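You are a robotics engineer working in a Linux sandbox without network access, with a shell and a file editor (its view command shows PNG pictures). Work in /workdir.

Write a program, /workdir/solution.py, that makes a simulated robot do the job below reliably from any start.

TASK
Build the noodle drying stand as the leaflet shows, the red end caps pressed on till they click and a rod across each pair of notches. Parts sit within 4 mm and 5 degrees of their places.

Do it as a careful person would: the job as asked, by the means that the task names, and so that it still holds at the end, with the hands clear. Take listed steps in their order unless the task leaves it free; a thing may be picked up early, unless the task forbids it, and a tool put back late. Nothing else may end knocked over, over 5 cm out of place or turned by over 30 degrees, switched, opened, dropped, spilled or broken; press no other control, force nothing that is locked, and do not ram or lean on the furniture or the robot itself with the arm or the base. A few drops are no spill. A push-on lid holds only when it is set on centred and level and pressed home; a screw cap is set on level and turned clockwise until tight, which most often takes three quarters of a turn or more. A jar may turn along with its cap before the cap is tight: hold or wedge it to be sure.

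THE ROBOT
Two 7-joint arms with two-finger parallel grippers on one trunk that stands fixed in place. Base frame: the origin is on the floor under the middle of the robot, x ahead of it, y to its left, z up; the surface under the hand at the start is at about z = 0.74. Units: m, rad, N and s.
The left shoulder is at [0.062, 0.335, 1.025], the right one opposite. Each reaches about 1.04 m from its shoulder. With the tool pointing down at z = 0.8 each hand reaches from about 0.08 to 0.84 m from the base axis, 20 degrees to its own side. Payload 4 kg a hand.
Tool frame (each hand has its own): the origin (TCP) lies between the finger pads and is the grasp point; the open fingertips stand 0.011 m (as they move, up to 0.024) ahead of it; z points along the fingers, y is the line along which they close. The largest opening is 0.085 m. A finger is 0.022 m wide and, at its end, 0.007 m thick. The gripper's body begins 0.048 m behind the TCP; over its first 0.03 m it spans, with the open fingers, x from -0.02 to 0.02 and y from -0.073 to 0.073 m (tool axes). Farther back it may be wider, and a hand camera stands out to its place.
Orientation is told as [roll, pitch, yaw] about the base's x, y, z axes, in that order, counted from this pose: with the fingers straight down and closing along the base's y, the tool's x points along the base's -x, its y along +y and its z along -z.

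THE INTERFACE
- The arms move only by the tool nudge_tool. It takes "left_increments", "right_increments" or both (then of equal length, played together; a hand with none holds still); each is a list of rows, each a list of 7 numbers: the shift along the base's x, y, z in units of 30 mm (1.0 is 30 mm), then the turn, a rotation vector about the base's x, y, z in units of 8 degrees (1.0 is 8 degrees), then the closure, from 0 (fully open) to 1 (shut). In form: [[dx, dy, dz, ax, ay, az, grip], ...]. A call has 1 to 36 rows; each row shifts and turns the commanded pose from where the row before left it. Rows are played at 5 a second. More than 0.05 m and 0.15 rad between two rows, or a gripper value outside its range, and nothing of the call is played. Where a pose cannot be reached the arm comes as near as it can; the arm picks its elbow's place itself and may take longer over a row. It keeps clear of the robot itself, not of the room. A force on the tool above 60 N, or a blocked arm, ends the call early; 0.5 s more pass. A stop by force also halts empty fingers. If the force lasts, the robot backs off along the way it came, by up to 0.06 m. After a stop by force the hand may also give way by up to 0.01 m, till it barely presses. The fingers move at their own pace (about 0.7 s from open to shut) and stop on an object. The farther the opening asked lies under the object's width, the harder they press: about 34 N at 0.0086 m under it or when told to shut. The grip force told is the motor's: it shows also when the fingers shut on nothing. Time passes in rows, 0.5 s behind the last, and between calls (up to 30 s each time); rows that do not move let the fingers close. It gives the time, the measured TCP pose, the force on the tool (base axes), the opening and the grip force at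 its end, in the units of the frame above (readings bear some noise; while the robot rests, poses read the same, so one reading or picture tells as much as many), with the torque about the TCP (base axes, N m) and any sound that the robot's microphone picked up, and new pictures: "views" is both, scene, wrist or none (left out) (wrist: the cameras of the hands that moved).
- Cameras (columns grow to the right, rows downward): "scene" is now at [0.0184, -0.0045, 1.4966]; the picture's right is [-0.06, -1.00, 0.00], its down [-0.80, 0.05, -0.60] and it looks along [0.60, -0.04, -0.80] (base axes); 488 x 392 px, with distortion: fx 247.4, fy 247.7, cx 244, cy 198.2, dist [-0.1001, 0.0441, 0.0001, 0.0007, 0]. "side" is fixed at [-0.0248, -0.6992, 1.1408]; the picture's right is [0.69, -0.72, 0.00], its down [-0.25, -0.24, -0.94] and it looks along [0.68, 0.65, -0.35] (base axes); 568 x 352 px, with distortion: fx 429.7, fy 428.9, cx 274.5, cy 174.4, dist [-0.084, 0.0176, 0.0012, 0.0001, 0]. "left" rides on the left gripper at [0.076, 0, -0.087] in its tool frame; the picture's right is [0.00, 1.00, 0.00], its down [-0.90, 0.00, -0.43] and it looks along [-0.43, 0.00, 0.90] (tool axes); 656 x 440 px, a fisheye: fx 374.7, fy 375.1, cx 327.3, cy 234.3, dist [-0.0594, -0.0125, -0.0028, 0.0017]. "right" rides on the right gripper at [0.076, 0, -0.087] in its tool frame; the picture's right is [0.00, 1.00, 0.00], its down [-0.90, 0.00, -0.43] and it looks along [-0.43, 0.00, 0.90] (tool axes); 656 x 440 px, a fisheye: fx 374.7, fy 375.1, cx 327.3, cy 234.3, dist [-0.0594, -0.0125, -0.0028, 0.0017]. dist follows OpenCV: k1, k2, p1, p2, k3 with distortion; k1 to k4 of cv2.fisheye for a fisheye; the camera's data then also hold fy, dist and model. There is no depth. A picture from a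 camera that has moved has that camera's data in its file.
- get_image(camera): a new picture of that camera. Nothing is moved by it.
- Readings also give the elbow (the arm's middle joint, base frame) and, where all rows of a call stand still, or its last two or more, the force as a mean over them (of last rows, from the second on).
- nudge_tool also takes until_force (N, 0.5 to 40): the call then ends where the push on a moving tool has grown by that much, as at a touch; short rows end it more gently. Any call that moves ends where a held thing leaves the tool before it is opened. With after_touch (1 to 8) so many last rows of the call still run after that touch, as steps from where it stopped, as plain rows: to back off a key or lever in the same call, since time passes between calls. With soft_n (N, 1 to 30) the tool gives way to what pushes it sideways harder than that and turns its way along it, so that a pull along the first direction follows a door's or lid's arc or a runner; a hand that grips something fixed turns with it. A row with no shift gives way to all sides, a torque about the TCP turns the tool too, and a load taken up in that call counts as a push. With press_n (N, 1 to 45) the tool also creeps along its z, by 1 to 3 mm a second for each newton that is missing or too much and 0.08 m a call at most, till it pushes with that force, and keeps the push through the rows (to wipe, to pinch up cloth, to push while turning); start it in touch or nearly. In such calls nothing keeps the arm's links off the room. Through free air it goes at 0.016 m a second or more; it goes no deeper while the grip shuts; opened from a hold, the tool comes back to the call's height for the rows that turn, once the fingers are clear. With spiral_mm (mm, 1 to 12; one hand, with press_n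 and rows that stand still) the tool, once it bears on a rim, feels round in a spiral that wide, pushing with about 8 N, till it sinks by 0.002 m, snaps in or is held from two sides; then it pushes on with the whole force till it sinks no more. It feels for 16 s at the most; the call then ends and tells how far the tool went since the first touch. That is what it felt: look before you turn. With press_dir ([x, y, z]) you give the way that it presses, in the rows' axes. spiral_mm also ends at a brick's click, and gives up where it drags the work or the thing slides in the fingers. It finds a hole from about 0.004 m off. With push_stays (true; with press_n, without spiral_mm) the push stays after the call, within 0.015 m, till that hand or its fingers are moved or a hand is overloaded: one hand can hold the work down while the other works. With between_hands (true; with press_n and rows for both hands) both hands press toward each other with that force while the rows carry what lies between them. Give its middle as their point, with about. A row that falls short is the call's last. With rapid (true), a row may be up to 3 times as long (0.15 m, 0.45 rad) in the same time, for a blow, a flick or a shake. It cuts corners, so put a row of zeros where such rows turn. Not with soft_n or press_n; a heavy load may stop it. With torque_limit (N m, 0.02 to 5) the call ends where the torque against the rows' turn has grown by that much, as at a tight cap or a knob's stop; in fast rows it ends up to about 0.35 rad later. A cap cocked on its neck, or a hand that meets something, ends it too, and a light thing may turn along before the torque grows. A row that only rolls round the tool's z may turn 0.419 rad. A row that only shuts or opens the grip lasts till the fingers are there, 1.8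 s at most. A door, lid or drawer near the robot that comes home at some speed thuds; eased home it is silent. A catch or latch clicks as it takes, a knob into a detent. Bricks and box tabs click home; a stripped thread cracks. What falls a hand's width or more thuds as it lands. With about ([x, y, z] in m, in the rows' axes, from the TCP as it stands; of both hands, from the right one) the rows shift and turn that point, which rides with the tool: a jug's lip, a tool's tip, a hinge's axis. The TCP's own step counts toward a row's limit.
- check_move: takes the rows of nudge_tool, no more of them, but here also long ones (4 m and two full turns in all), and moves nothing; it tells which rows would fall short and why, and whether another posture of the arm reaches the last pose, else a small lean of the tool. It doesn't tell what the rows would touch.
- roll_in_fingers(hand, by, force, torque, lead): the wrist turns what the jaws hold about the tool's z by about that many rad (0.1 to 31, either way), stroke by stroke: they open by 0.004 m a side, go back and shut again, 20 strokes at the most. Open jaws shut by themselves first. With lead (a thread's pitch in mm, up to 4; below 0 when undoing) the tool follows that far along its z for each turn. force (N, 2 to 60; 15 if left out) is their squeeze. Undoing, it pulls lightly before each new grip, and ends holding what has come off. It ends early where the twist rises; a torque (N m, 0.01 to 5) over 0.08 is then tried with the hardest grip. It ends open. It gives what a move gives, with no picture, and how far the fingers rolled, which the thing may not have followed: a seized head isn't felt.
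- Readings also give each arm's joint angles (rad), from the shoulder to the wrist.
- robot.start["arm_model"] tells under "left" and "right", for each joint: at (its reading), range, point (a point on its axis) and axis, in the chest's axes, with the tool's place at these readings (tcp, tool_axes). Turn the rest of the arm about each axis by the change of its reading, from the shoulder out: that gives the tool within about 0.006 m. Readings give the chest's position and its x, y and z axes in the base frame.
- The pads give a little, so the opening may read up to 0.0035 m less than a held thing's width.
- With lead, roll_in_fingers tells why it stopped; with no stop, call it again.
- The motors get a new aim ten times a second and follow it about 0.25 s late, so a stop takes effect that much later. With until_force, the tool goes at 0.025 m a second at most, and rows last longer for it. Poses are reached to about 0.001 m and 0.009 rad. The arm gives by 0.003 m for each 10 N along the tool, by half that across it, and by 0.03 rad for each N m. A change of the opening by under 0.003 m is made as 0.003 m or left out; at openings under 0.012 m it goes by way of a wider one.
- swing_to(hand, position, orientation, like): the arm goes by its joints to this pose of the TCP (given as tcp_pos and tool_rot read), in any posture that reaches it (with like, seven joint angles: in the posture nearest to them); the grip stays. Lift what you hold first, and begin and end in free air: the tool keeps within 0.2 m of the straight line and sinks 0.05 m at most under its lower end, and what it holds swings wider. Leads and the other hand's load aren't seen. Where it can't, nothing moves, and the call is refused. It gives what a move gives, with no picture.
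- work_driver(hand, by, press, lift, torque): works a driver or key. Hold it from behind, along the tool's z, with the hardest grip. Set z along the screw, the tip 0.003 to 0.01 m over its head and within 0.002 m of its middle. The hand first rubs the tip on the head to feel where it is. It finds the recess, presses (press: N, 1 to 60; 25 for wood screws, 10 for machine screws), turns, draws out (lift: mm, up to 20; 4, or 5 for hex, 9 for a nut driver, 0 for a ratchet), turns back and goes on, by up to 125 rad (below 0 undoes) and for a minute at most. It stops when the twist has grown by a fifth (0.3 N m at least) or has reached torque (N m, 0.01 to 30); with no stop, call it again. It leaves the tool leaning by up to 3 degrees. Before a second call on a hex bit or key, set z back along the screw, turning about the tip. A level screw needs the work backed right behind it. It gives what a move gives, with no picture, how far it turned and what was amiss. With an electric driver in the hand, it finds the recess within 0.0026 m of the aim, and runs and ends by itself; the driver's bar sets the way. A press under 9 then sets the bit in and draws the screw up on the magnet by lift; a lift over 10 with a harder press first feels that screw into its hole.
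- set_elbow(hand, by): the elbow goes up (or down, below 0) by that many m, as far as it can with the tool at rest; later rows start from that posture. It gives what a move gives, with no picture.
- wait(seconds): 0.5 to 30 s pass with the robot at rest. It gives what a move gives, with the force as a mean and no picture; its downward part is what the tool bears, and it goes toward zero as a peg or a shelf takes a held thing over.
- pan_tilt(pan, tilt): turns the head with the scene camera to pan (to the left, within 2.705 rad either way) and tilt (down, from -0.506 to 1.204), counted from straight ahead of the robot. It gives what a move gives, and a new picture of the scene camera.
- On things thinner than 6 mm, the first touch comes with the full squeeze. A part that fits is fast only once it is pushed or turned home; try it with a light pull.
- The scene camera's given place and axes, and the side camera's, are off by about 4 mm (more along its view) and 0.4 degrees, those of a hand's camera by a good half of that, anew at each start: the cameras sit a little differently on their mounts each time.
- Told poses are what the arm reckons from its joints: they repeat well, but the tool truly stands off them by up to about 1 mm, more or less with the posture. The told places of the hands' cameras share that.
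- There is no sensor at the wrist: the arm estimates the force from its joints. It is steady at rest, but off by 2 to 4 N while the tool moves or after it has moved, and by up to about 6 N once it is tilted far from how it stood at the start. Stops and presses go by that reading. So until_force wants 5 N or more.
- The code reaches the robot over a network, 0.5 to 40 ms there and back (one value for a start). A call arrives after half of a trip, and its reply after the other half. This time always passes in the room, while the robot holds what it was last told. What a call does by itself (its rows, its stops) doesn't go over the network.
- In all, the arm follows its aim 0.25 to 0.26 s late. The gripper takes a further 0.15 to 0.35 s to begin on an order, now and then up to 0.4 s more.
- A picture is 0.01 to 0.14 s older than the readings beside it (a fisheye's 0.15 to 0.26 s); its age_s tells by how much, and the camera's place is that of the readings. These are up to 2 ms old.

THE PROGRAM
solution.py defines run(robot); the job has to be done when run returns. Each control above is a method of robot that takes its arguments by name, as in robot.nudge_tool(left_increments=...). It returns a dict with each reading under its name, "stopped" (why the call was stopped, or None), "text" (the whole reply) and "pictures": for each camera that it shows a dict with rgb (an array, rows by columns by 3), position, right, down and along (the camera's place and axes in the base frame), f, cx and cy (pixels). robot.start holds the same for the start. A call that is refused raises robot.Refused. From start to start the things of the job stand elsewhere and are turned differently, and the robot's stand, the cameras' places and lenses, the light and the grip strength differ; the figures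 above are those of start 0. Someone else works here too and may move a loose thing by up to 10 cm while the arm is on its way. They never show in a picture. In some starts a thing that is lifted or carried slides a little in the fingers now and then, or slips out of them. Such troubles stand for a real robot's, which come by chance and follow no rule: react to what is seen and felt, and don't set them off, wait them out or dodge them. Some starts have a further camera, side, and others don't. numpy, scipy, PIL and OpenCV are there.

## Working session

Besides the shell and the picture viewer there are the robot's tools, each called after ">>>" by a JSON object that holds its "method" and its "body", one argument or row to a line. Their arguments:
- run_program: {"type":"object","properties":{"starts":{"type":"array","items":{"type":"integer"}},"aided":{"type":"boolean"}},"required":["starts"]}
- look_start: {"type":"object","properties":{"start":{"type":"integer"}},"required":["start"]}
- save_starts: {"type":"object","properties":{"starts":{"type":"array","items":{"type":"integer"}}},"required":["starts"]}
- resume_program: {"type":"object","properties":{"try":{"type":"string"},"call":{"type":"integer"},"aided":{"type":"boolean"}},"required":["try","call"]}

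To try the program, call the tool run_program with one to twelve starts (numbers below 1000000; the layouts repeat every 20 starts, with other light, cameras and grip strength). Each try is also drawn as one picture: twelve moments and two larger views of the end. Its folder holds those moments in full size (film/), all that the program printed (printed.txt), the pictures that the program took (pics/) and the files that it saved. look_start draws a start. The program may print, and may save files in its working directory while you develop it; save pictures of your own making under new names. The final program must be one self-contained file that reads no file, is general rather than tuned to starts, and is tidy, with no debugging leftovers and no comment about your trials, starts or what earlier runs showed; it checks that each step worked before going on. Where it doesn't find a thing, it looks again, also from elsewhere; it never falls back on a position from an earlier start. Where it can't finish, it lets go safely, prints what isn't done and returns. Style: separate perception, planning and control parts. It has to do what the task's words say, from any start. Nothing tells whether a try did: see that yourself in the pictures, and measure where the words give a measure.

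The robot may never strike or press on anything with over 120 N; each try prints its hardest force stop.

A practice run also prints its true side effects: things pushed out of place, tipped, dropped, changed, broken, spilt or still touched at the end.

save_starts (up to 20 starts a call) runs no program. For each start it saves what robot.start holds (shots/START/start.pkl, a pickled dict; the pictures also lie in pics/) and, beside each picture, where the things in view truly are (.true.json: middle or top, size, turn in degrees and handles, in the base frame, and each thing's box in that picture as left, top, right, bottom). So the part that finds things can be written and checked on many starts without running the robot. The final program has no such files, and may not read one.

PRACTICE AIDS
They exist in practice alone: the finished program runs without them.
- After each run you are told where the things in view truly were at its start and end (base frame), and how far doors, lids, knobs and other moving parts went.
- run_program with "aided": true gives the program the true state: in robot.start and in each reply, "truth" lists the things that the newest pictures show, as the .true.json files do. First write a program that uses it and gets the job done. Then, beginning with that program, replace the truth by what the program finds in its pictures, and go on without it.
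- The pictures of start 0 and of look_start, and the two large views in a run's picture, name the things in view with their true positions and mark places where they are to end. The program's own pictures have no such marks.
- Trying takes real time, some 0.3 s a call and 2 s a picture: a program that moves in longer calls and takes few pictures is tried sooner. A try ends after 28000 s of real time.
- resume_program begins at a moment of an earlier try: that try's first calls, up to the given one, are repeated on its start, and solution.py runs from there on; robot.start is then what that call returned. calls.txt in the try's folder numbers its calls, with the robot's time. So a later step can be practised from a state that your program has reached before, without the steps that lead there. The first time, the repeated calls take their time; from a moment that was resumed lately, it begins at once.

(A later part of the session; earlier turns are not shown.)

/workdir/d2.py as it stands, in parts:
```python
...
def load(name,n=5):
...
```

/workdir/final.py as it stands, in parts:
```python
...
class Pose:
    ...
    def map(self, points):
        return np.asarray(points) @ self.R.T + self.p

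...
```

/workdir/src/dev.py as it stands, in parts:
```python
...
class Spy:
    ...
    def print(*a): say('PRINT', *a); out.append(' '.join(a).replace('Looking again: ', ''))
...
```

```bash
cd /workdir/runs; grep -n -B25 -A8 "c477 " 018_start409/full.txt | cut -c1-200 | head -80; for d in */; do [ -f $d/full.txt ] && echo $d $(grep -c snap $d/full.txt) $(grep -c PRESS $d/full.txt); done | tail -50 | column -c 200
```

```text
358-1052.3 c454   look 162 hover rail1 right
359-1052.3 c454   load 0.93 0.68 n55 [-1.1, 0.2, 2.4] rot 0.5 terr [0.5, 1.4, -1.6] tilt 0 0.0s
360-1052.3 c454   refit_stand base 0.95 0.82 n166 [0.5, 0.9, 0.2] rot 0.2 terr [1.1, 1.0, -0.2] tilt 0
361-1052.3 c454   lined up at [0.473, -0.081, 0.925] lean [-0.01, -0.0] yaw -1.6
362-1056.9 c456     right 15 [0.473, -0.0806, 0.9235] F [-0.7, -0.3, 0.5] w 0.0219  
363-1056.9 c456   lower True off [-0.3, 0.2, -1.1]
364-1059.3 c459   look 163 done right
365-1059.3 c459   refit_stand base 0.92 0.62 n271 [-0.3, 0.6, 0.2] rot 0.1 terr [0.7, 1.5, -0.0] tilt 0
366-1059.3 c459   check_seat rail 0.97 0.62 n76 [-0.0, 0.5, -0.3] rot 0.3 terr [0.3, 2.2, -0.5] tilt 0
367-1059.3 c459   choose 1.9s 1.5
368-1059.3 c459 PICK right cap [0.459, -0.284, 0.751] [-0.0, -0.0, 1.0] at [0.459, -0.284, 0.768] lean [-0.0, -0.0] yaw 1.6 out [-0.0, 0.0, 0.05] q [0.2, 0.5, -0.6, 1.5, 0.3, 1.2, 0.7]
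369-1068.3 c461   look 164 pick cap right
370-1068.3 c461   grasp cap 0.90 0.93 n40 [0.6, 0.4, 0.3] rot 0.1 terr [1.4, 0.6, 0.2] tilt 0
371-1071.8 c463     right 10 [0.4582, -0.2828, 0.7687] F [1.1, -0.2, -1.8] w 0.0352  
372-1074.3 c465     right 3 [0.4587, -0.2827, 0.7766] F [0.6, 0.3, -1.2] w 0.0216  
373-1079.7 c468   look 165 hover cap0 right
374-1079.7 c468   load 0.81 0.89 n40 [1.0, 0.4, 0.1] rot -0.1 terr [0.1, -0.1, 1.0] tilt 0 0.0s
375-1079.7 c468   refit_stand base 0.91 0.69 n239 [0.1, -1.9, -0.4] rot 0.3 terr [0.8, -0.4, -0.5] tilt 0
376-1079.7 c468   lined up at [0.593, 0.077, 0.943] lean [0.0, -0.01] yaw 1.6
377-1083.3 c470     right 9 [0.5936, 0.0781, 0.9462] F [-1.3, -0.8, 2.8] w 0.0216 stopped in row 9 (right hand): the force on the tool changed by as muc 
378-1083.3 c470   lower True off [0.9, 1.0, 3.3]
379-1085.7 c473   look 166 done right
380-1085.7 c473   refit_stand base 0.93 0.78 n261 [0.8, 1.1, 1.7] rot 0.4 terr [1.7, 0.6, 1.2] tilt 0
381-1085.7 c473   check_seat cap 0.86 0.90 n25 [0.3, 0.9, 0.7] rot 0.0 terr [0.5, 1.2, 0.6] tilt 0
382-1085.7 c473 PRESS ('cap', 0)
383:1091.0 c477     right 3 [0.594, 0.0756, 0.9644] F [-0.3, 0.7, 4.0] w 0.0  ['heard: snap']
384-1093.0 c479   choose 1.0s 1.5
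385-1093.0 c479 PICK right cap [0.569, -0.266, 0.751] [-0.0, 0.0, 1.0] at [0.569, -0.266, 0.768] lean [-0.0, -0.0] yaw 1.6 out [-0.0, 0.0, 0.05] q [0.7, 1.0, 0.1, 0.3, -0.1, 1.8, -2.2]
386-1099.0 c482   look 167 pick cap right
387-1099.0 c482   grasp cap 0.90 0.93 n40 [-0.7, -0.9, 0.2] rot 0.0 terr [0.5, -0.5, 0.0] tilt 0
388-1102.7 c484     right 11 [0.5684, -0.2666, 0.7671] F [-0.1, -0.2, 0.9] w 0.0348  
389-1105.3 c486     right 3 [0.5679, -0.2667, 0.7755] F [-0.8, -1.1, -0.6] w 0.0219  
390-1110.3 c489   look 168 hover cap1 right
391-1110.3 c489   load 0.95 0.85 n40 [-0.3, 0.3, 0.0] rot -0.0 terr [0.4, -0.1, 0.4] tilt 0 0.0sbash: column: command not found
```

```bash
cd /workdir/runs; for d in */; do [ -f $d/full.txt ] && echo -n "${d%/}:$(grep -c snap $d/full.txt)/$(grep -c PRESS $d/full.txt) "; done; echo; grep -h "heard" */full.txt | sed 's/.*F //' | awk '{print}' | cut -c1-120 | sort -t, -k3 | awk '{c[$NF]++} END {for (k in c) print k, c[k]}'; grep -h "snap" */full.txt | grep -v " 8 \[" | cut -c1-160; ls 018_start404; tail -40 018_start404/calls.txt | head -5
```

```text
010_start10:1/0 010_start12:0/0 010_start14:0/0 010_start23:0/0 010_start25:0/0 010_start43:0/0 010_start6:0/0 010_start7:0/0 013_start6:0/0 013_start8:4/4 014_start6:0/0 015_start100:0/0 015_start101:4/4 015_start102:1/1 015_start103:4/4 015_start105:4/4 015_start107:4/4 015_start109:4/4 017_start300:0/0 017_start302:0/0 017_start304:0/0 017_start306:0/0 017_start309:0/0 017_start311:0/0 017_start313:0/0 017_start317:0/0 018_start401:3/3 018_start404:4/3 018_start409:4/4 018_start412:0/0 
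N'] 1
snap'] 37
thud'] 36
 209.0 right grip [0.4333, 0.0334, 0.9438] err [-0.3 -0.2  0.2] F [-0.4, 0.1, -1.2] w 0.0363  ['heard: snap']
 368.8 c221     right 3 [0.4302, -0.2396, 0.9622] F [0.5, 1.6, 2.8] w 0.0 stopped in row 3 (right hand): the force on the tool changed by as muc ['heard: snap']
 600.7 c319     right 2 [0.6022, 0.0781, 0.9446] F [-0.3, 0.2, -0.8] w 0.0347  ['heard: snap']
1091.0 c477     right 3 [0.594, 0.0756, 0.9644] F [-0.3, 0.7, 4.0] w 0.0  ['heard: snap']
calls.txt
film
film.png
full.txt
log.pkl
pics
printed.txt
solution.py
536 994.6 s nudge_tool
537 999.1 s nudge_tool
538 999.1 s get_image
539 1000.0 s nudge_tool
540 1002.8 s nudge_tool
```

```bash
cd /workdir; cat > t8.py <<'E'
import pickle,sys,numpy as np
L=pickle.load(open('runs/%s/log.pkl'%sys.argv[1],'rb'))
for i in map(int,sys.argv[2:]):
    e=L[i]; print(i,e['tag'])
    for t in e['truth'] or []:
        if t['centre'][2]>0.8: print('   ',t['name'],np.round(t['centre'],4).tolist(),t.get('tilt'))
E
python t8.py 018_start404 93 94 96 120; python t8.py 018_start409 165 166 167 168; ls runs/018_start404
```

```text
93 hover cap0
    post [0.602, 0.082, 0.836] 0
    post [0.591, -0.161, 0.836] 0
    post [0.483, 0.089, 0.836] 0
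    post [0.471, -0.155, 0.836] 0
    notched rail [0.596, -0.039, 0.905] 0
    notched rail [0.477, -0.033, 0.905] 0
    red end cap [0.604, 0.083, 0.95] 1
94 done
    post [0.602, 0.082, 0.836] 0
    post [0.591, -0.161, 0.836] 0
    post [0.483, 0.089, 0.836] 0
    post [0.471, -0.155, 0.836] 0
    notched rail [0.596, -0.039, 0.905] 0
    notched rail [0.477, -0.033, 0.905] 0
    red end cap [0.602, 0.082, 0.928] 0
96 survey
    post [0.602, 0.082, 0.836] 0
    post [0.591, -0.161, 0.836] 0
    post [0.483, 0.089, 0.836] 0
    post [0.471, -0.155, 0.836] 0
    notched rail [0.596, -0.039, 0.905] 0
    notched rail [0.477, -0.033, 0.905] 0
    red end cap [0.602, 0.082, 0.928] 0
120 done
    post [0.602, 0.082, 0.836] 0
    post [0.591, -0.161, 0.836] 0
    post [0.483, 0.088, 0.836] 0
    post [0.471, -0.155, 0.836] 0
    notched rail [0.596, -0.039, 0.905] 0
    notched rail [0.477, -0.033, 0.905] 0
    noodle rod [0.534, -0.091, 0.913] 90
    noodle rod [0.532, -0.126, 0.913] 90
    red end cap [0.591, -0.161, 0.926] 0
    red end cap [0.471, -0.155, 0.926] 0
    red end cap [0.602, 0.082, 0.928] 0
165 hover cap0
    post [0.473, -0.169, 0.836] 0
    post [0.473, 0.075, 0.836] 0
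    post [0.593, 0.075, 0.836] 0
    post [0.593, -0.169, 0.836] 0
    notched rail [0.473, -0.047, 0.905] 0
    notched rail [0.593, -0.047, 0.905] 0
    red end cap [0.593, 0.076, 0.95] 0
166 done
    post [0.473, -0.169, 0.836] 0
    post [0.473, 0.075, 0.836] 0
    post [0.593, 0.075, 0.836] 0
    post [0.593, -0.169, 0.836] 0
    notched rail [0.473, -0.047, 0.905] 0
    notched rail [0.593, -0.047, 0.905] 0
    red end cap [0.593, 0.075, 0.928] 0
167 pick cap
    post [0.473, -0.169, 0.836] 0
    post [0.473, 0.075, 0.836] 0
    post [0.593, 0.075, 0.836] 0
    post [0.593, -0.169, 0.836] 0
    notched rail [0.473, -0.047, 0.905] 0
    notched rail [0.593, -0.047, 0.905] 0
    red end cap [0.593, 0.075, 0.928] 0
168 hover cap1
    post [0.473, -0.169, 0.836] 0
    post [0.473, 0.075, 0.836] 0
    post [0.593, 0.075, 0.836] 0
    post [0.593, -0.169, 0.836] 0
    notched rail [0.473, -0.047, 0.905] 0
    notched rail [0.593, -0.047, 0.905] 0
    red end cap [0.473, 0.076, 0.952] 0
    red end cap [0.593, 0.075, 0.928] 0
calls.txt
film
film.png
full.txt
log.pkl
pics
printed.txt
solution.py
```

```bash
cd /workdir; sed -n 1,6p runs/018_start409/calls.txt; sed -n 474,482p runs/018_start409/calls.txt; cp solution.py tmp/keep_solution.py; cat > solution.py <<'E'
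import numpy as np
def run(robot):
    def show(tag, r):
        caps = [(np.round(t['centre'], 4).tolist()) for t in (r.get('truth') or []) if 'cap' in t['name'] and t['centre'][2] > 0.9]
        print(tag, r['right_tcp_pos'], r['right_force'], r['right_grip_width'], [l for l in r['text'].splitlines() if l.startswith('heard')], caps)
    show('start', robot.start)
    show('img', robot.get_image(camera='right'))
    for f in (8, 15, 28, 45):
        r = robot.nudge_tool(right_increments=[[0,0,0,0,0,0,1]]*8, press_n=f, press_dir=[0,0,-1], views='wrist')
        show(f, r)
    show('up', robot.nudge_tool(right_increments=[[0,0,1,0,0,0,1],[0,0,0,0,0,0,1]], views='wrist'))
E
```

```text
1 3.5 s nudge_tool
2 7.1 s nudge_tool
3 8.2 s pan_tilt
4 12.1 s nudge_tool
5 12.1 s get_image
6 14.1 s nudge_tool
474 1087.8 s nudge_tool
475 1088.9 s nudge_tool
476 1089.8 s nudge_tool
477 1091.0 s nudge_tool
478 1092.0 s nudge_tool
479 1093.0 s nudge_tool
480 1095.3 s nudge_tool
481 1099.0 s nudge_tool
482 1099.0 s get_image
```

>>> {"method": "resume_program", "body": {
  "try": "018_start409",
  "call": 477,
  "aided": true
}}

```text
start 409: the program crashed; ended at 1091 s after 1 calls; force stops 0; side effects: dryer knob2 is still touched; picture: runs/019_start409/film.png
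truly, at the start (base frame, m): wooden base middle [0.533, -0.047, 0.755], turned -90.0 degrees; post middle [0.608, -0.337, 0.831], turned -90.0 degrees; post middle [0.553, -0.337, 0.831], turned -90.0 degrees; post middle [0.498, -0.337, 0.831], turned -90.0 degrees; post middle [0.443, -0.337, 0.831], turned -90.0 degrees; notched rail middle [0.417, -0.065, 0.75], turned -93.0 degrees; notched rail middle [0.345, -0.138, 0.75], turned -90.0 degrees; noodle rod middle [0.482, 0.132, 0.758], turned -90.0 degrees; noodle rod middle [0.47, 0.17, 0.758], turned -91.0 degrees; noodle rod middle [0.483, 0.206, 0.758], turned -90.0 degrees; noodle rod middle [0.544, 0.241, 0.758], turned -87.0 degrees; noodle rod middle [0.483, 0.278, 0.758], turned -90.0 degrees; noodle rod middle [0.483, 0.312, 0.758], turned -90.0 degrees; red end cap middle [0.568, -0.266, 0.751], turned -119.0 degrees; red end cap middle [0.396, -0.273, 0.751], turned 114.0 degrees; red end cap middle [0.458, -0.283, 0.751], turned -103.0 degrees
truly, at the end (base frame, m): wooden base middle [0.533, -0.047, 0.755], turned -90.0 degrees; post middle [0.473, -0.169, 0.836], turned -154.0 degrees; post middle [0.473, 0.075, 0.836], turned -90.0 degrees; post middle [0.593, 0.075, 0.836], turned -90.0 degrees; post middle [0.593, -0.169, 0.836], turned -90.0 degrees; notched rail middle [0.473, -0.047, 0.905], turned -90.0 degrees; notched rail middle [0.593, -0.047, 0.905], turned -90.0 degrees; noodle rod middle [0.482, 0.132, 0.758], turned -90.0 degrees; noodle rod middle [0.47, 0.17, 0.758], turned -91.0 degrees; noodle rod middle [0.483, 0.206, 0.758], turned -90.0 degrees; noodle rod middle [0.544, 0.241, 0.758], turned -87.0 degrees; noodle rod middle [0.483, 0.278, 0.758], turned -90.0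 degrees; noodle rod middle [0.483, 0.312, 0.758], turned -90.0 degrees; red end cap middle [0.568, -0.266, 0.751], turned -119.0 degrees; red end cap middle [0.396, -0.273, 0.751], turned 114.0 degrees; red end cap middle [0.593, 0.076, 0.927], turned -103.0 degrees
start [0.5941, 0.0755, 0.9645] [-0.3, 0.7, 4.0] 0.0 ['heard: snap'] [[0.593, 0.076, 0.927]]
Traceback (most recent call last):
  File "solution.py", line 7, in run
    show('img', robot.get_image(camera='right'))
    ~~~~^^^^^^^^^^^^^^^^^^^^^^^^^^^^^^^^^^^^^^^^
  File "solution.py", line 5, in show
    print(tag, r['right_tcp_pos'], r['right_force'], r['right_grip_width'], [l for l in r['text'].splitlines() if l.startswith('heard')], caps)
               ~^^^^^^^^^^^^^^^^^
KeyError: 'right_tcp_pos'
```

```bash
cd /workdir; cat > solution.py <<'E'
import numpy as np
def run(robot):
    def show(tag, r):
        caps = [(np.round(t['centre'], 4).tolist()) for t in (r.get('truth') or []) if 'cap' in t['name'] and t['centre'][2] > 0.9]
        print(tag, r['right_tcp_pos'], r['right_force'], r['right_grip_width'], [l for l in r['text'].splitlines() if l.startswith('heard')], caps)
    show('start', robot.start)
    show('up', robot.nudge_tool(right_increments=[[0,0,0.1,0,0,0,1],[0,0,0,0,0,0,1]], views='wrist'))
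    show('dn', robot.nudge_tool(right_increments=[[0,0,-0.08,0,0,0,1],[0,0,0,0,0,0,1]], views='wrist'))
    for f in (8, 15, 28, 45):
        r = robot.nudge_tool(right_increments=[[0,0,0,0,0,0,1]]*8, press_n=f, press_dir=[0,0,-1], views='wrist')
        show(f, r)
    show('up', robot.nudge_tool(right_increments=[[0,0,1,0,0,0,1],[0,0,0,0,0,0,1]], views='wrist'))
E
```

```text
(no output)
```

>>> {"method": "resume_program", "body": {
  "try": "018_start409",
  "call": 477,
  "aided": true
}}

```text
start 409: the program ran to its end; ended at 1102 s after 7 calls; force stops 0; side effects: dryer knob2 is still touched; picture: runs/020_start409/film.png
truly, at the start (base frame, m): wooden base middle [0.533, -0.047, 0.755], turned -90.0 degrees; post middle [0.608, -0.337, 0.831], turned -90.0 degrees; post middle [0.553, -0.337, 0.831], turned -90.0 degrees; post middle [0.498, -0.337, 0.831], turned -90.0 degrees; post middle [0.443, -0.337, 0.831], turned -90.0 degrees; notched rail middle [0.417, -0.065, 0.75], turned -93.0 degrees; notched rail middle [0.345, -0.138, 0.75], turned -90.0 degrees; noodle rod middle [0.482, 0.132, 0.758], turned -90.0 degrees; noodle rod middle [0.47, 0.17, 0.758], turned -91.0 degrees; noodle rod middle [0.483, 0.206, 0.758], turned -90.0 degrees; noodle rod middle [0.544, 0.241, 0.758], turned -87.0 degrees; noodle rod middle [0.483, 0.278, 0.758], turned -90.0 degrees; noodle rod middle [0.483, 0.312, 0.758], turned -90.0 degrees; red end cap middle [0.568, -0.266, 0.751], turned -119.0 degrees; red end cap middle [0.396, -0.273, 0.751], turned 114.0 degrees; red end cap middle [0.458, -0.283, 0.751], turned -103.0 degrees
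truly, at the end (base frame, m): wooden base middle [0.533, -0.047, 0.755], turned -90.0 degrees; post middle [0.473, -0.169, 0.836], turned -154.0 degrees; post middle [0.473, 0.075, 0.836], turned -90.0 degrees; post middle [0.593, 0.076, 0.836], turned -90.0 degrees; post middle [0.593, -0.169, 0.837], turned -89.0 degrees; notched rail middle [0.473, -0.047, 0.905], turned -90.0 degrees; notched rail middle [0.593, -0.046, 0.905], turned -90.0 degrees; noodle rod middle [0.482, 0.132, 0.758], turned -90.0 degrees; noodle rod middle [0.47, 0.17, 0.758], turned -91.0 degrees; noodle rod middle [0.483, 0.206, 0.758], turned -90.0 degrees; noodle rod middle [0.544, 0.241, 0.758], turned -87.0 degrees; noodle rod middle [0.483, 0.278, 0.758], turned -90.0 degrees; noodle rod middle [0.483, 0.312, 0.758], turned -90.0 degrees; red end cap middle [0.568, -0.266, 0.751], turned -119.0 degrees; red end cap middle [0.396, -0.273, 0.751], turned 114.0 degrees; red end cap middle [0.594, 0.076, 0.927], turned -103.0 degrees
start [0.5941, 0.0755, 0.9645] [-0.3, 0.7, 4.0] 0.0 ['heard: snap'] [[0.593, 0.076, 0.927]]
up [0.5941, 0.0756, 0.9646] [-0.2, 0.5, 1.2] 0.0 [] [[0.593, 0.076, 0.928]]
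dn [0.5941, 0.0757, 0.9645] [-0.5, 0.5, 3.6] 0.0 [] [[0.593, 0.076, 0.927]]
8 [0.5937, 0.0763, 0.9645] [0.3, -0.8, 6.4] 0.0 [] [[0.593, 0.077, 0.927]]
15 [0.5945, 0.0763, 0.9643] [0.1, 0.0, 14.5] 0.0 [] [[0.594, 0.077, 0.927]]
28 [0.5959, 0.0775, 0.9642] [-1.6, 1.0, 27.1] 0.0 [] [[0.595, 0.078, 0.927]]
45 [0.5977, 0.0795, 0.9638] [0.7, -0.5, 45.5] 0.0 [] [[0.597, 0.08, 0.927]]
up [0.5944, 0.0761, 0.9646] [0.7, 0.8, 13.5] 0.0 [] [[0.594, 0.076, 0.927]]
```

```bash
cd /workdir; cat > solution.py <<'E'
import numpy as np
def run(robot):
    def show(tag, r):
        caps = [(np.round(t['centre'], 4).tolist()) for t in (r.get('truth') or []) if ('cap' in t['name'] or 'post' in t['name'] or 'rail' in t['name']) and t['centre'][2] > 0.8 and t['centre'][0] > 0.55 and t['centre'][1] > -0.1]
        print(tag, r['right_tcp_pos'], r['right_force'], r['right_grip_width'], [l for l in r['text'].splitlines() if l.startswith('heard')], r['stopped'], caps)
    n = robot.nudge_tool
    show('up', n(right_increments=[[0,0,0.6,0,0,0,1],[0,0,0,0,0,0,1]], views='wrist'))
    r = n(right_increments=[[0,0,0,0,0,0,0.55]]*2)
    dz = (0.9465 - r['right_tcp_pos'][2]) / 0.03
    show('dn', n(right_increments=[[0,0,dz/3,0,0,0,0.55]]*3+[[0,0,0,0,0,0,0.55]], views='wrist'))
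    show('grip', n(right_increments=[[0,0,0,0,0,0,1]]*2, views='wrist'))
    for i in range(4):
        show('pull', n(right_increments=[[0,0,0.1,0,0,0,1]]+[[0,0,0,0,0,0,1]]*2, views='wrist'))
    show('open', n(right_increments=[[0,0,0,0,0,0,0.55]]*2, views='wrist'))
    show('up', n(right_increments=[[0,0,1,0,0,0,0.55]]*2, views='wrist'))
E
```

```text
(no output)
```

>>> {"method": "resume_program", "body": {
  "try": "018_start409",
  "call": 477,
  "aided": true
}}

```text
start 409: the program ran to its end; ended at 1103 s after 10 calls; force stops 0; side effects: none; picture: runs/021_start409/film.png
truly, at the start (base frame, m): wooden base middle [0.533, -0.047, 0.755], turned -90.0 degrees; post middle [0.608, -0.337, 0.831], turned -90.0 degrees; post middle [0.553, -0.337, 0.831], turned -90.0 degrees; post middle [0.498, -0.337, 0.831], turned -90.0 degrees; post middle [0.443, -0.337, 0.831], turned -90.0 degrees; notched rail middle [0.417, -0.065, 0.75], turned -93.0 degrees; notched rail middle [0.345, -0.138, 0.75], turned -90.0 degrees; noodle rod middle [0.482, 0.132, 0.758], turned -90.0 degrees; noodle rod middle [0.47, 0.17, 0.758], turned -91.0 degrees; noodle rod middle [0.483, 0.206, 0.758], turned -90.0 degrees; noodle rod middle [0.544, 0.241, 0.758], turned -87.0 degrees; noodle rod middle [0.483, 0.278, 0.758], turned -90.0 degrees; noodle rod middle [0.483, 0.312, 0.758], turned -90.0 degrees; red end cap middle [0.568, -0.266, 0.751], turned -119.0 degrees; red end cap middle [0.396, -0.273, 0.751], turned 114.0 degrees; red end cap middle [0.458, -0.283, 0.751], turned -103.0 degrees
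truly, at the end (base frame, m): wooden base middle [0.533, -0.047, 0.755], turned -90.0 degrees; post middle [0.473, -0.169, 0.836], turned -154.0 degrees; post middle [0.473, 0.075, 0.836], turned -90.0 degrees; post middle [0.593, 0.075, 0.836], turned -90.0 degrees; post middle [0.593, -0.169, 0.836], turned -90.0 degrees; notched rail middle [0.473, -0.047, 0.905], turned -90.0 degrees; notched rail middle [0.593, -0.046, 0.905], turned -90.0 degrees; noodle rod middle [0.482, 0.132, 0.758], turned -90.0 degrees; noodle rod middle [0.47, 0.17, 0.758], turned -91.0 degrees; noodle rod middle [0.483, 0.206, 0.758], turned -90.0 degrees; noodle rod middle [0.544, 0.241, 0.758], turned -87.0 degrees; noodle rod middle [0.483, 0.278, 0.758], turned -90.0 degrees; noodle rod middle [0.483, 0.312, 0.758], turned -90.0 degrees; red end cap middle [0.568, -0.266, 0.751], turned -119.0 degrees; red end cap middle [0.396, -0.273, 0.751], turned 114.0 degrees; red end cap middle [0.593, 0.076, 0.928], turned -103.0 degrees
up [0.5934, 0.0753, 0.9778] [-0.2, -0.6, -0.2] 0.0 [] None [[0.593, 0.075, 0.836], [0.593, -0.047, 0.905], [0.593, 0.075, 0.928]]
dn [0.5931, 0.0756, 0.9466] [-0.7, -1.7, -0.1] 0.0381 [] None [[0.593, 0.075, 0.836], [0.593, -0.047, 0.905], [0.593, 0.075, 0.928]]
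grip [0.5931, 0.0756, 0.9467] [-0.7, -1.7, 0.5] 0.0216 [] None [[0.593, 0.075, 0.836], [0.592, -0.047, 0.905], [0.593, 0.075, 0.928]]
pull [0.5939, 0.0755, 0.9496] [-0.9, -0.7, -0.4] 0.0216 [] None [[0.593, 0.075, 0.839], [0.593, -0.047, 0.906], [0.593, 0.075, 0.93]]
pull [0.5938, 0.0752, 0.9528] [-1.1, 1.8, -0.6] 0.0216 [] None [[0.593, 0.075, 0.843], [0.593, -0.047, 0.908], [0.593, 0.075, 0.934]]
pull [0.5934, 0.0752, 0.9559] [0.3, 1.7, -1.5] 0.0216 [] None [[0.593, 0.075, 0.846], [0.593, -0.047, 0.91], [0.593, 0.075, 0.937]]
pull [0.5935, 0.0753, 0.959] [1.6, -0.6, -1.2] 0.0216 [] None [[0.593, 0.075, 0.849], [0.593, -0.047, 0.912], [0.593, 0.075, 0.94]]
open [0.5935, 0.0753, 0.9591] [1.7, -0.6, -0.5] 0.0388 [] None [[0.593, 0.075, 0.836], [0.593, -0.046, 0.905], [0.593, 0.076, 0.928]]
up [0.5941, 0.0748, 1.0186] [-0.1, 0.2, -0.8] 0.0388 [] None [[0.593, 0.075, 0.836], [0.593, -0.046, 0.905], [0.593, 0.076, 0.928]]
```

```bash
cd /workdir; cp tmp/keep_solution.py solution.py; cd runs; for s in 401 404 409 412; do echo == $s; grep -E "PASS|DRAG|SETDOWN|DROP|PRINT|SURVEY" 018_start$s/full.txt | cut -c1-230 | head -42; done
```

```text
== 401
  71.1 c44 SURVEY 10.3s True [5, 6, 7, 8, 9, 15, 16, 17, 18, 19] filled 0 lacking [0, 0, 0, 0] [('post', [0.548, -0.337, 0.831], 1.0), ('post', [0.493, -0.337, 0.831], 1.0), ('post', [0.604, -0.337, 0.831], 1.0), ('post', [0.658, 
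 104.6 c53 PRINT Looking again: a post slipped out of the fingers.
 147.7 c78 SURVEY 15.7s False [21, 22, 23, 24, 25, 26, 27, 28, 29, 30] filled 0 lacking [0, 0, 0, 1] [('post', [0.548, -0.337, 0.831], 1.0), ('post', [0.603, -0.337, 0.831], 1.0), ('post', [0.721, -0.143, 0.823], 0.9), ('post', [0
 190.7 c92 SURVEY 22.0s False [21, 22, 23, 24, 25, 26, 27, 28, 29, 30, 31, 32, 33, 34, 35, 36, 37] filled 0 lacking [0, 0, 1, 0] [('post', [0.548, -0.337, 0.831], 1.0), ('post', [0.603, -0.337, 0.831], 1.0), ('post', [0.658, -0.33
 244.4 c107 SURVEY 40.2s False [21, 22, 23, 24, 25, 26, 27, 28, 29, 30, 31, 32, 33, 34, 35, 36, 37, 38, 39, 40, 41, 42, 43, 44] filled 0 lacking [0, 0, 0, 0] [('post', [0.548, -0.337, 0.831], 1.0), ('post', [0.603, -0.337, 0.831],
 287.4 c115 PASS right [13.5, -0.0, 2.8] [-0.892, -0.0, 0.451]
 310.1 c125 PASSED right at [0.46, -0.067, 1.122] lean [1.17, -0.0] yaw 1.6 -> at [0.46, 0.048, 1.119] lean [-0.87, -0.01] yaw -3.1
 370.6 c156 DROP post 0 8 [0.611, -0.295, 0.956]
 373.8 c158 PRINT Looking again: DROP post.
 415.0 c182 SURVEY 10.6s False [53, 54, 55, 56, 57, 58, 59, 60, 61, 62] filled 2 lacking [2, 0, 0, 0] []
 453.5 c196 SURVEY 17.4s False [53, 54, 55, 56, 57, 58, 59, 60, 61, 62, 63, 64, 65, 66, 67, 68, 69] filled 2 lacking [1, 0, 0, 0] [('post', [0.658, -0.337, 0.831], 1.0)]
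 502.6 c211 SURVEY 28.4s False [53, 54, 55, 56, 57, 58, 59, 60, 61, 62, 63, 64, 65, 66, 67, 68, 69, 70, 71, 72, 73, 74, 75, 76] filled 2 lacking [0, 0, 0, 1] [('post', [0.658, -0.337, 0.831], 1.0), ('post', [0.649, -0.226, 0.748],
 573.1 c233 PASS right [-45.2, -0.0, 18.1] [-1.0, -0.0, 0.002]
 590.0 c243 PASSED right at [0.422, -0.09, 1.115] lean [0.71, -0.31] yaw 1.2 -> at [0.476, 0.035, 1.118] lean [-0.74, 0.32] yaw 2.0
 632.9 c262 DROP rail 9 11 [0.35, -0.082, 0.92]
 636.0 c264 PRINT Looking again: DROP rail.
 703.3 c289 SURVEY 8.8s False [85, 86, 87, 88, 89, 90, 91, 92, 93, 94] filled 4 lacking [0, 0, 0, 0] [('rail', [0.462, -0.049, 0.75], 0.0), ('rail', [0.427, -0.085, 0.751], 0.0)]
 739.9 c303 SURVEY 10.3s True [85, 86, 87, 88, 89, 90, 91, 92, 93, 94, 95, 96, 97, 98, 99, 100, 101] filled 4 lacking [0, 0, 0, 0] [('rail', [0.462, -0.049, 0.75], 0.0), ('rail', [0.427, -0.085, 0.751], -0.0)]
 773.6 c311 DRAGGED True
 811.6 c333 SURVEY 7.2s False [102, 103, 104, 105, 106, 107, 108, 109, 110, 111] filled 4 lacking [0, 0, 0, 1] [('rail', [0.427, -0.085, 0.751], -0.0), ('rail', [0.475, -0.102, 0.75], -0.0)]
 847.5 c348 SURVEY 9.7s True [102, 103, 104, 105, 106, 107, 108, 109, 110, 111, 112, 113, 114, 115, 116, 117, 118] filled 4 lacking [0, 0, 0, 0] [('rail', [0.427, -0.085, 0.751], 0.0), ('rail', [0.475, -0.102, 0.75], 0.0)]
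 896.6 c370 PASS right [0.1, 0.0, 17.8] [-1.0, -0.0, -0.003]
 915.9 c380 PASSED right at [0.435, -0.06, 1.146] lean [0.71, -0.3] yaw 2.7 -> at [0.401, 0.039, 1.094] lean [-0.73, 0.32] yaw 2.7
 967.0 c397 DROP cap 6 24 [0.453, -0.244, 0.987]
 970.2 c399 PRINT Looking again: DROP cap.
1010.1 c422 SURVEY 5.6s False [127, 128, 129, 130, 131, 132, 133, 134, 135, 136] filled 6 lacking [0, 0, 1, 1] [('cap', [0.746, -0.335, 0.751], 1.0), ('cap', [0.616, -0.221, 0.751], 1.0), ('cap', [0.551, -0.221, 0.751], 1.0)]
1043.3 c436 SURVEY 8.3s False [127, 128, 129, 130, 131, 132, 133, 134, 135, 136, 137, 138, 139, 140, 141, 142, 143] filled 6 lacking [0, 0, 1, 1] [('cap', [0.747, -0.335, 0.751], 1.0), ('cap', [0.616, -0.221, 0.751], 1.0), ('cap',
1083.0 c451 SURVEY 13.1s False [127, 128, 129, 130, 131, 132, 133, 134, 135, 136, 137, 138, 139, 140, 141, 142, 143, 144, 145, 146, 147, 148, 149, 150] filled 6 lacking [0, 0, 1, 0] [('cap', [0.745, -0.334, 0.751], 1.0), ('cap', [
1203.5 c519 PRINT Looking again: no cap was found that can be grasped.
1241.7 c542 SURVEY 4.5s False [160, 161, 162, 163, 164, 165, 166, 167, 168, 169] filled 9 lacking [0, 0, 1, 1] []
1273.8 c556 SURVEY 6.6s False [160, 161, 162, 163, 164, 165, 166, 167, 168, 169, 170, 171, 172, 173, 174, 175, 176] filled 9 lacking [0, 0, 1, 1] []
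1313.7 c573 SURVEY 10.7s False [160, 161, 162, 163, 164, 165, 166, 167, 168, 169, 170, 171, 172, 173, 174, 175, 176, 177, 178, 179, 180, 181, 182, 183] filled 9 lacking [0, 0, 1, 0] []
1313.7 c573 PRINT Looking again: no cap was found that can be grasped.
1423.8 c625 SURVEY 11.9s False [184, 185, 186, 187, 188, 189, 190, 191, 192, 193, 194, 195, 196, 197, 198, 199, 200, 201, 202, 203, 204, 205, 206, 207] filled 9 lacking [0, 0, 1, 1] []
1423.8 c625 PRINT Looking again: no cap was found that can be grasped.
1471.8 c646 SURVEY 4.3s False [208, 209, 210, 211, 212, 213, 214, 215, 216, 217] filled 9 lacking [0, 0, 1, 0] []
1504.6 c661 SURVEY 6.7s False [208, 209, 210, 211, 212, 213, 214, 215, 216, 217, 218, 219, 220, 221, 222, 223, 224] filled 9 lacking [0, 0, 1, 0] []
1543.1 c676 SURVEY 9.7s False [208, 209, 210, 211, 212, 213, 214, 215, 216, 217, 218, 219, 220, 221, 222, 223, 224, 225, 226, 227, 228, 229, 230, 231] filled 9 lacking [0, 0, 1, 0] []
1543.1 c676 PRINT Looking again: no cap was found that can be grasped.
1589.9 c698 SURVEY 4.3s False [232, 233, 234, 235, 236, 237, 238, 239, 240, 241] filled 9 lacking [0, 0, 1, 1] []
1621.8 c712 SURVEY 7.2s False [232, 233, 234, 235, 236, 237, 238, 239, 240, 241, 242, 243, 244, 245, 246, 247, 248] filled 9 lacking [0, 0, 1, 1] []
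1660.9 c727 SURVEY 10.1s False [232, 233, 234, 235, 236, 237, 238, 239, 240, 241, 242, 243, 244, 245, 246, 247, 248, 249, 250, 251, 252, 253, 254, 255] filled 9 lacking [0, 0, 1, 0] []
== 404
  70.0 c44 SURVEY 8.4s True [5, 6, 7, 8, 9, 15, 16, 17, 18, 19] filled 0 lacking [0, 0, 0, 0] [('post', [0.443, -0.338, 0.831], 1.0), ('post', [0.498, -0.338, 0.831], 1.0), ('post', [0.554, -0.338, 0.831], 1.0), ('post', [0.608, -
 126.2 c67 DROP post 2 14 [0.495, -0.209, 0.957]
 129.3 c69 PRINT Looking again: DROP post.
 171.4 c91 SURVEY 8.4s True [24, 25, 26, 27, 28, 29, 30, 31, 32, 33] filled 1 lacking [0, 0, 0, 0] [('post', [0.443, -0.338, 0.831], 1.0), ('post', [0.554, -0.338, 0.831], 1.0), ('post', [0.516, -0.221, 0.767], 0.2)]
 227.7 c130 PRINT Looking again: a post does not go into its seat.
 227.7 c130 SETDOWN 85
 341.6 c189 SURVEY 26.9s True [41, 42, 43, 44, 45, 46, 47, 48, 49, 50, 51, 52, 53, 54, 55, 56, 57, 58, 59, 60, 61, 62, 63, 64] filled 1 lacking [0, 0, 0, 0] [('post', [0.443, -0.338, 0.831], 1.0), ('post', [0.553, -0.338, 0.831], 
 475.4 c257 DROP rail 9 11 [0.333, -0.01, 0.848]
 478.6 c259 PRINT Looking again: DROP rail.
 514.7 c281 SURVEY 6.5s True [78, 79, 80, 81, 82, 83, 84, 85, 86, 87] filled 5 lacking [0, 0, 0, 0] [('rail', [0.364, -0.01, 0.751], 0.0)]
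 541.4 c289 PASS left [-36.6, 0.0, 17.4] [-1.0, 0.0, -0.001]
 560.6 c299 PASSED left at [0.402, 0.045, 1.146] lean [-0.71, -0.3] yaw 0.4 -> at [0.499, 0.002, 1.09] lean [0.73, 0.32] yaw -2.7
 628.8 c331 DROP cap 8 17 [0.542, -0.068, 0.99]
 632.7 c333 PRINT Looking again: DROP cap.
 669.8 c356 SURVEY 4.7s True [96, 97, 98, 99, 100, 101, 102, 103, 104, 105] filled 7 lacking [0, 0, 0, 0] [('cap', [0.612, -0.266, 0.751], 1.0), ('cap', [0.569, -0.269, 0.751], 1.0), ('cap', [0.339, -0.31, 0.751], 1.0)]
 936.9 c508 DROP rod 3 10 [0.516, 0.132, 0.992]
 940.0 c510 PRINT Looking again: DROP rod.
 982.2 c534 SURVEY 3.1s True [131, 132, 133, 134, 135, 136, 137, 138, 139, 140] filled 15 lacking [0, 0, 0, 0] [('rod', [0.486, 0.133, 0.757], -0.0)]
1053.9 c573 SURVEY 1.5s True [144, 145, 146, 147, 148, 149, 150, 151, 152, 153] filled 16 lacking [0, 0, 0, 0] []
1058.7 c575 PRINT The stand is built.
== 409
  71.9 c45 SURVEY 8.2s True [5, 6, 7, 8, 9, 15, 16, 17, 18, 19] filled 0 lacking [0, 0, 0, 0] [('post', [0.444, -0.336, 0.831], 1.0), ('post', [0.499, -0.336, 0.831], 1.0), ('post', [0.554, -0.337, 0.831], 1.0), ('post', [0.609, -
 166.1 c96 DROP post 6 9 [0.474, -0.169, 0.926]
 169.3 c98 PRINT Looking again: DROP post.
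 210.0 c122 SURVEY 13.4s False [30, 31, 32, 33, 34, 35, 36, 37, 38, 39] filled 3 lacking [0, 0, 0, 0] [('post', [0.433, -0.179, 0.748], 0.0)]
 251.0 c136 SURVEY 23.1s False [30, 31, 32, 33, 34, 35, 36, 37, 38, 39, 40, 41, 42, 43, 44, 45, 46] filled 3 lacking [0, 0, 0, 0] [('post', [0.432, -0.179, 0.748], 0.0)]
 305.2 c151 SURVEY 30.9s True [30, 31, 32, 33, 34, 35, 36, 37, 38, 39, 40, 41, 42, 43, 44, 45, 46, 47, 48, 49, 50, 51, 52, 53] filled 3 lacking [0, 0, 0, 0] [('post', [0.661, -0.115, 0.798], -0.9)]
 305.2 c151 DRAGGED False
 305.2 c151 DRAGGED False
 305.2 c151 DRAGGED False
 305.2 c151 PRINT Looking again: no post was found that can be grasped.
 431.9 c203 SURVEY 35.5s False [54, 55, 56, 57, 58, 59, 60, 61, 62, 63, 64, 65, 66, 67, 68, 69, 70, 71, 72, 73, 74, 75, 76, 77] filled 3 lacking [0, 0, 0, 0] [('post', [0.661, -0.131, 0.798], -0.9)]
 431.9 c203 DRAGGED False
 431.9 c203 DRAGGED False
 431.9 c203 DRAGGED False
 431.9 c203 PRINT Looking again: no post was found that can be grasped.
 498.3 c224 SURVEY 12.1s True [78, 79, 80, 81, 82, 83, 84, 85, 86, 87] filled 3 lacking [0, 0, 0, 0] [('post', [0.659, -0.119, 0.797], -0.9)]
 498.3 c224 DRAGGED False
 498.3 c224 DRAGGED False
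 498.3 c224 DRAGGED False
 498.3 c224 DRAGGED False
 498.3 c224 DRAGGED False
 498.3 c224 DRAGGED False
 498.3 c224 PRINT Looking again: no post was found that can be grasped.
 567.2 c245 SURVEY 16.4s False [88, 89, 90, 91, 92, 93, 94, 95, 96, 97] filled 3 lacking [0, 0, 0, 0] [('post', [0.432, -0.179, 0.748], 0.0)]
 611.6 c259 SURVEY 34.4s False [88, 89, 90, 91, 92, 93, 94, 95, 96, 97, 98, 99, 100, 101, 102, 103, 104] filled 3 lacking [0, 0, 0, 0] [('post', [0.432, -0.178, 0.748], 0.0)]
 674.1 c275 SURVEY 46.3s False [88, 89, 90, 91, 92, 93, 94, 95, 96, 97, 98, 99, 100, 101, 102, 103, 104, 105, 106, 107, 108, 109, 110, 111] filled 3 lacking [0, 0, 0, 0] [('post', [0.432, -0.179, 0.748], 0.0)]
 750.4 c314 PRINT Looking again: a post does not go into its seat.
 750.4 c314 SETDOWN 85
 861.2 c370 SURVEY 47.9s False [119, 120, 121, 122, 123, 124, 125, 126, 127, 128, 129, 130, 131, 132, 133, 134, 135, 136, 137, 138, 139, 140, 141, 142] filled 3 lacking [0, 0, 0, 0] [('post', [0.432, -0.177, 0.748], 0.0)]
 955.2 c408 DROP rail 10 12 [0.373, -0.06, 0.916]
 958.4 c410 PRINT Looking again: DROP rail.
1000.0 c433 SURVEY 5.9s True [150, 151, 152, 153, 154, 155, 156, 157, 158, 159] filled 5 lacking [0, 0, 0, 0] [('rail', [0.398, -0.065, 0.751], 0.0)]
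1022.2 c441 PASS left [36.0, 0.0, 17.7] [-1.0, 0.0, -0.008]
1042.6 c451 PASSED left at [0.424, 0.064, 1.146] lean [-0.77, 0.0] yaw -3.1 -> at [0.494, -0.012, 1.09] lean [0.8, -0.0] yaw -0.0
1141.8 c511 DROP cap 2 13 [0.397, -0.272, 0.986]
1145.0 c513 PRINT Looking again: DROP cap.
1183.0 c536 SURVEY 4.1s True [171, 172, 173, 174, 175, 176, 177, 178, 179, 180] filled 8 lacking [0, 0, 0, 0] [('cap', [0.404, -0.28, 0.751], 1.0), ('cap', [0.387, -0.322, 0.751], 1.0)]
1311.8 c607 DROP rod 11 16 [0.546, -0.093, 0.981]
1315.7 c609 PRINT Looking again: DROP rod.
1358.5 c633 SURVEY 3.0s True [191, 192, 193, 194, 195, 196, 197, 198, 199, 200] filled 11 lacking [0, 0, 0, 0] [('rod', [0.482, 0.134, 0.759], -0.0), ('rod', [0.507, 0.116, 0.762], -0.0), ('rod', [0.545, 0.241, 0.759], -0.0), ('ro
1510.5 c698 PRINT Looking again: the fingers met something on their way to a rod.
1559.7 c723 SURVEY 2.8s True [214, 215, 216, 217, 218, 219, 220, 221, 222, 223] filled 15 lacking [0, 0, 0, 0] [('rod', [0.507, 0.116, 0.761], -0.0)]
== 412
  70.8 c44 SURVEY 8.1s True [5, 6, 7, 8, 9, 15, 16, 17, 18, 19] filled 0 lacking [0, 0, 0, 0] [('post', [0.448, -0.387, 0.831], 1.0), ('post', [0.393, -0.387, 0.831], 1.0), ('post', [0.503, -0.387, 0.831], 1.0), ('post', [0.558, -
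 144.2 c83 DROP post 2 8 [0.539, -0.285, 0.956]
 147.3 c85 PRINT Looking again: DROP post.
 185.2 c107 SURVEY 7.7s True [27, 28, 29, 30, 31, 32, 33, 34, 35, 36] filled 2 lacking [0, 0, 0, 0] [('post', [0.393, -0.388, 0.831], 1.0), ('post', [0.601, -0.178, 0.801], -0.9)]
 185.2 c107 DRAGGED False
 185.2 c107 DRAGGED False
 185.2 c107 DRAGGED False
 241.4 c124 DRAGGED False
 241.4 c124 DRAGGED False
 241.4 c124 DRAGGED False
 241.4 c124 DRAGGED False
 241.4 c124 DRAGGED False
 241.4 c124 DRAGGED False
 241.4 c124 PRINT Looking again: no post was found that can be grasped.
 311.2 c146 SURVEY 8.8s False [40, 41, 42, 43, 44, 45, 46, 47, 48, 49] filled 3 lacking [0, 0, 0, 0] [('post', [0.601, -0.194, 0.801], -0.9)]
 347.4 c160 SURVEY 17.5s False [40, 41, 42, 43, 44, 45, 46, 47, 48, 49, 50, 51, 52, 53, 54, 55, 56] filled 3 lacking [1, 0, 0, 0] []
 396.1 c175 SURVEY 29.6s False [40, 41, 42, 43, 44, 45, 46, 47, 48, 49, 50, 51, 52, 53, 54, 55, 56, 57, 58, 59, 60, 61, 62, 63] filled 3 lacking [1, 0, 0, 0] []
 396.1 c175 PRINT Looking again: no post was found that can be grasped.
 520.8 c226 SURVEY 34.1s False [64, 65, 66, 67, 68, 69, 70, 71, 72, 73, 74, 75, 76, 77, 78, 79, 80, 81, 82, 83, 84, 85, 86, 87] filled 3 lacking [0, 0, 0, 0] [('post', [0.374, 0.191, 0.753], 0.0)]
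 520.8 c226 DRAGGED False
 520.8 c226 DRAGGED False
 520.8 c226 DRAGGED False
 520.8 c226 PRINT Looking again: no post was found that can be grasped.
 586.2 c247 SURVEY 8.3s True [88, 89, 90, 91, 92, 93, 94, 95, 96, 97] filled 3 lacking [0, 0, 0, 0] [('post', [0.601, -0.177, 0.801], -0.9)]
 586.2 c247 DRAGGED False
 586.2 c247 DRAGGED False
 586.2 c247 DRAGGED False
 586.2 c247 DRAGGED False
 586.2 c247 DRAGGED False
 586.2 c247 DRAGGED False
 586.2 c247 PRINT Looking again: no post was found that can be grasped.
 657.0 c270 SURVEY 8.3s True [98, 99, 100, 101, 102, 103, 104, 105, 106, 107] filled 3 lacking [0, 0, 0, 0] [('post', [0.605, -0.192, 0.797], -0.9)]
 696.2 c278 DRAGGED True
 734.5 c300 SURVEY 7.2s True [108, 109, 110, 111, 112, 113, 114, 115, 116, 117] filled 3 lacking [0, 0, 0, 0] [('post', [0.606, -0.177, 0.801], -0.9)]
 771.6 c306 PRINT Looking again: a post is not where it was.
 871.8 c361 SURVEY 30.1s False [119, 120, 121, 122, 123, 124, 125, 126, 127, 128, 129, 130, 131, 132, 133, 134, 135, 136, 137, 138, 139, 140, 141, 142] filled 3 lacking [0, 0, 0, 0] [('post', [0.615, -0.163, 0.796], -0.9)]
 917.2 c368 PRINT Looking again: the fingers did not close on a post.
 956.6 c392 SURVEY 9.9s False [144, 145, 146, 147, 148, 149, 150, 151, 152, 153] filled 3 lacking [0, 0, 0, 0] [('post', [0.622, -0.177, 0.828], 0.9)]
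 993.5 c406 SURVEY 16.8s False [144, 145, 146, 147, 148, 149, 150, 151, 152, 153, 154, 155, 156, 157, 158, 159, 160] filled 3 lacking [0, 0, 0, 0] [('post', [0.494, 0.179, 0.748], 0.0)]
1041.7 c421 SURVEY 25.9s False [144, 145, 146, 147, 148, 149, 150, 151, 152, 153, 154, 155, 156, 157, 158, 159, 160, 161, 162, 163, 164, 165, 166, 167] filled 3 lacking [0, 0, 0, 0] [('post', [0.494, 0.179, 0.746], 0.0)]
1041.7 c421 DRAGGED False
1041.7 c421 DRAGGED False
```

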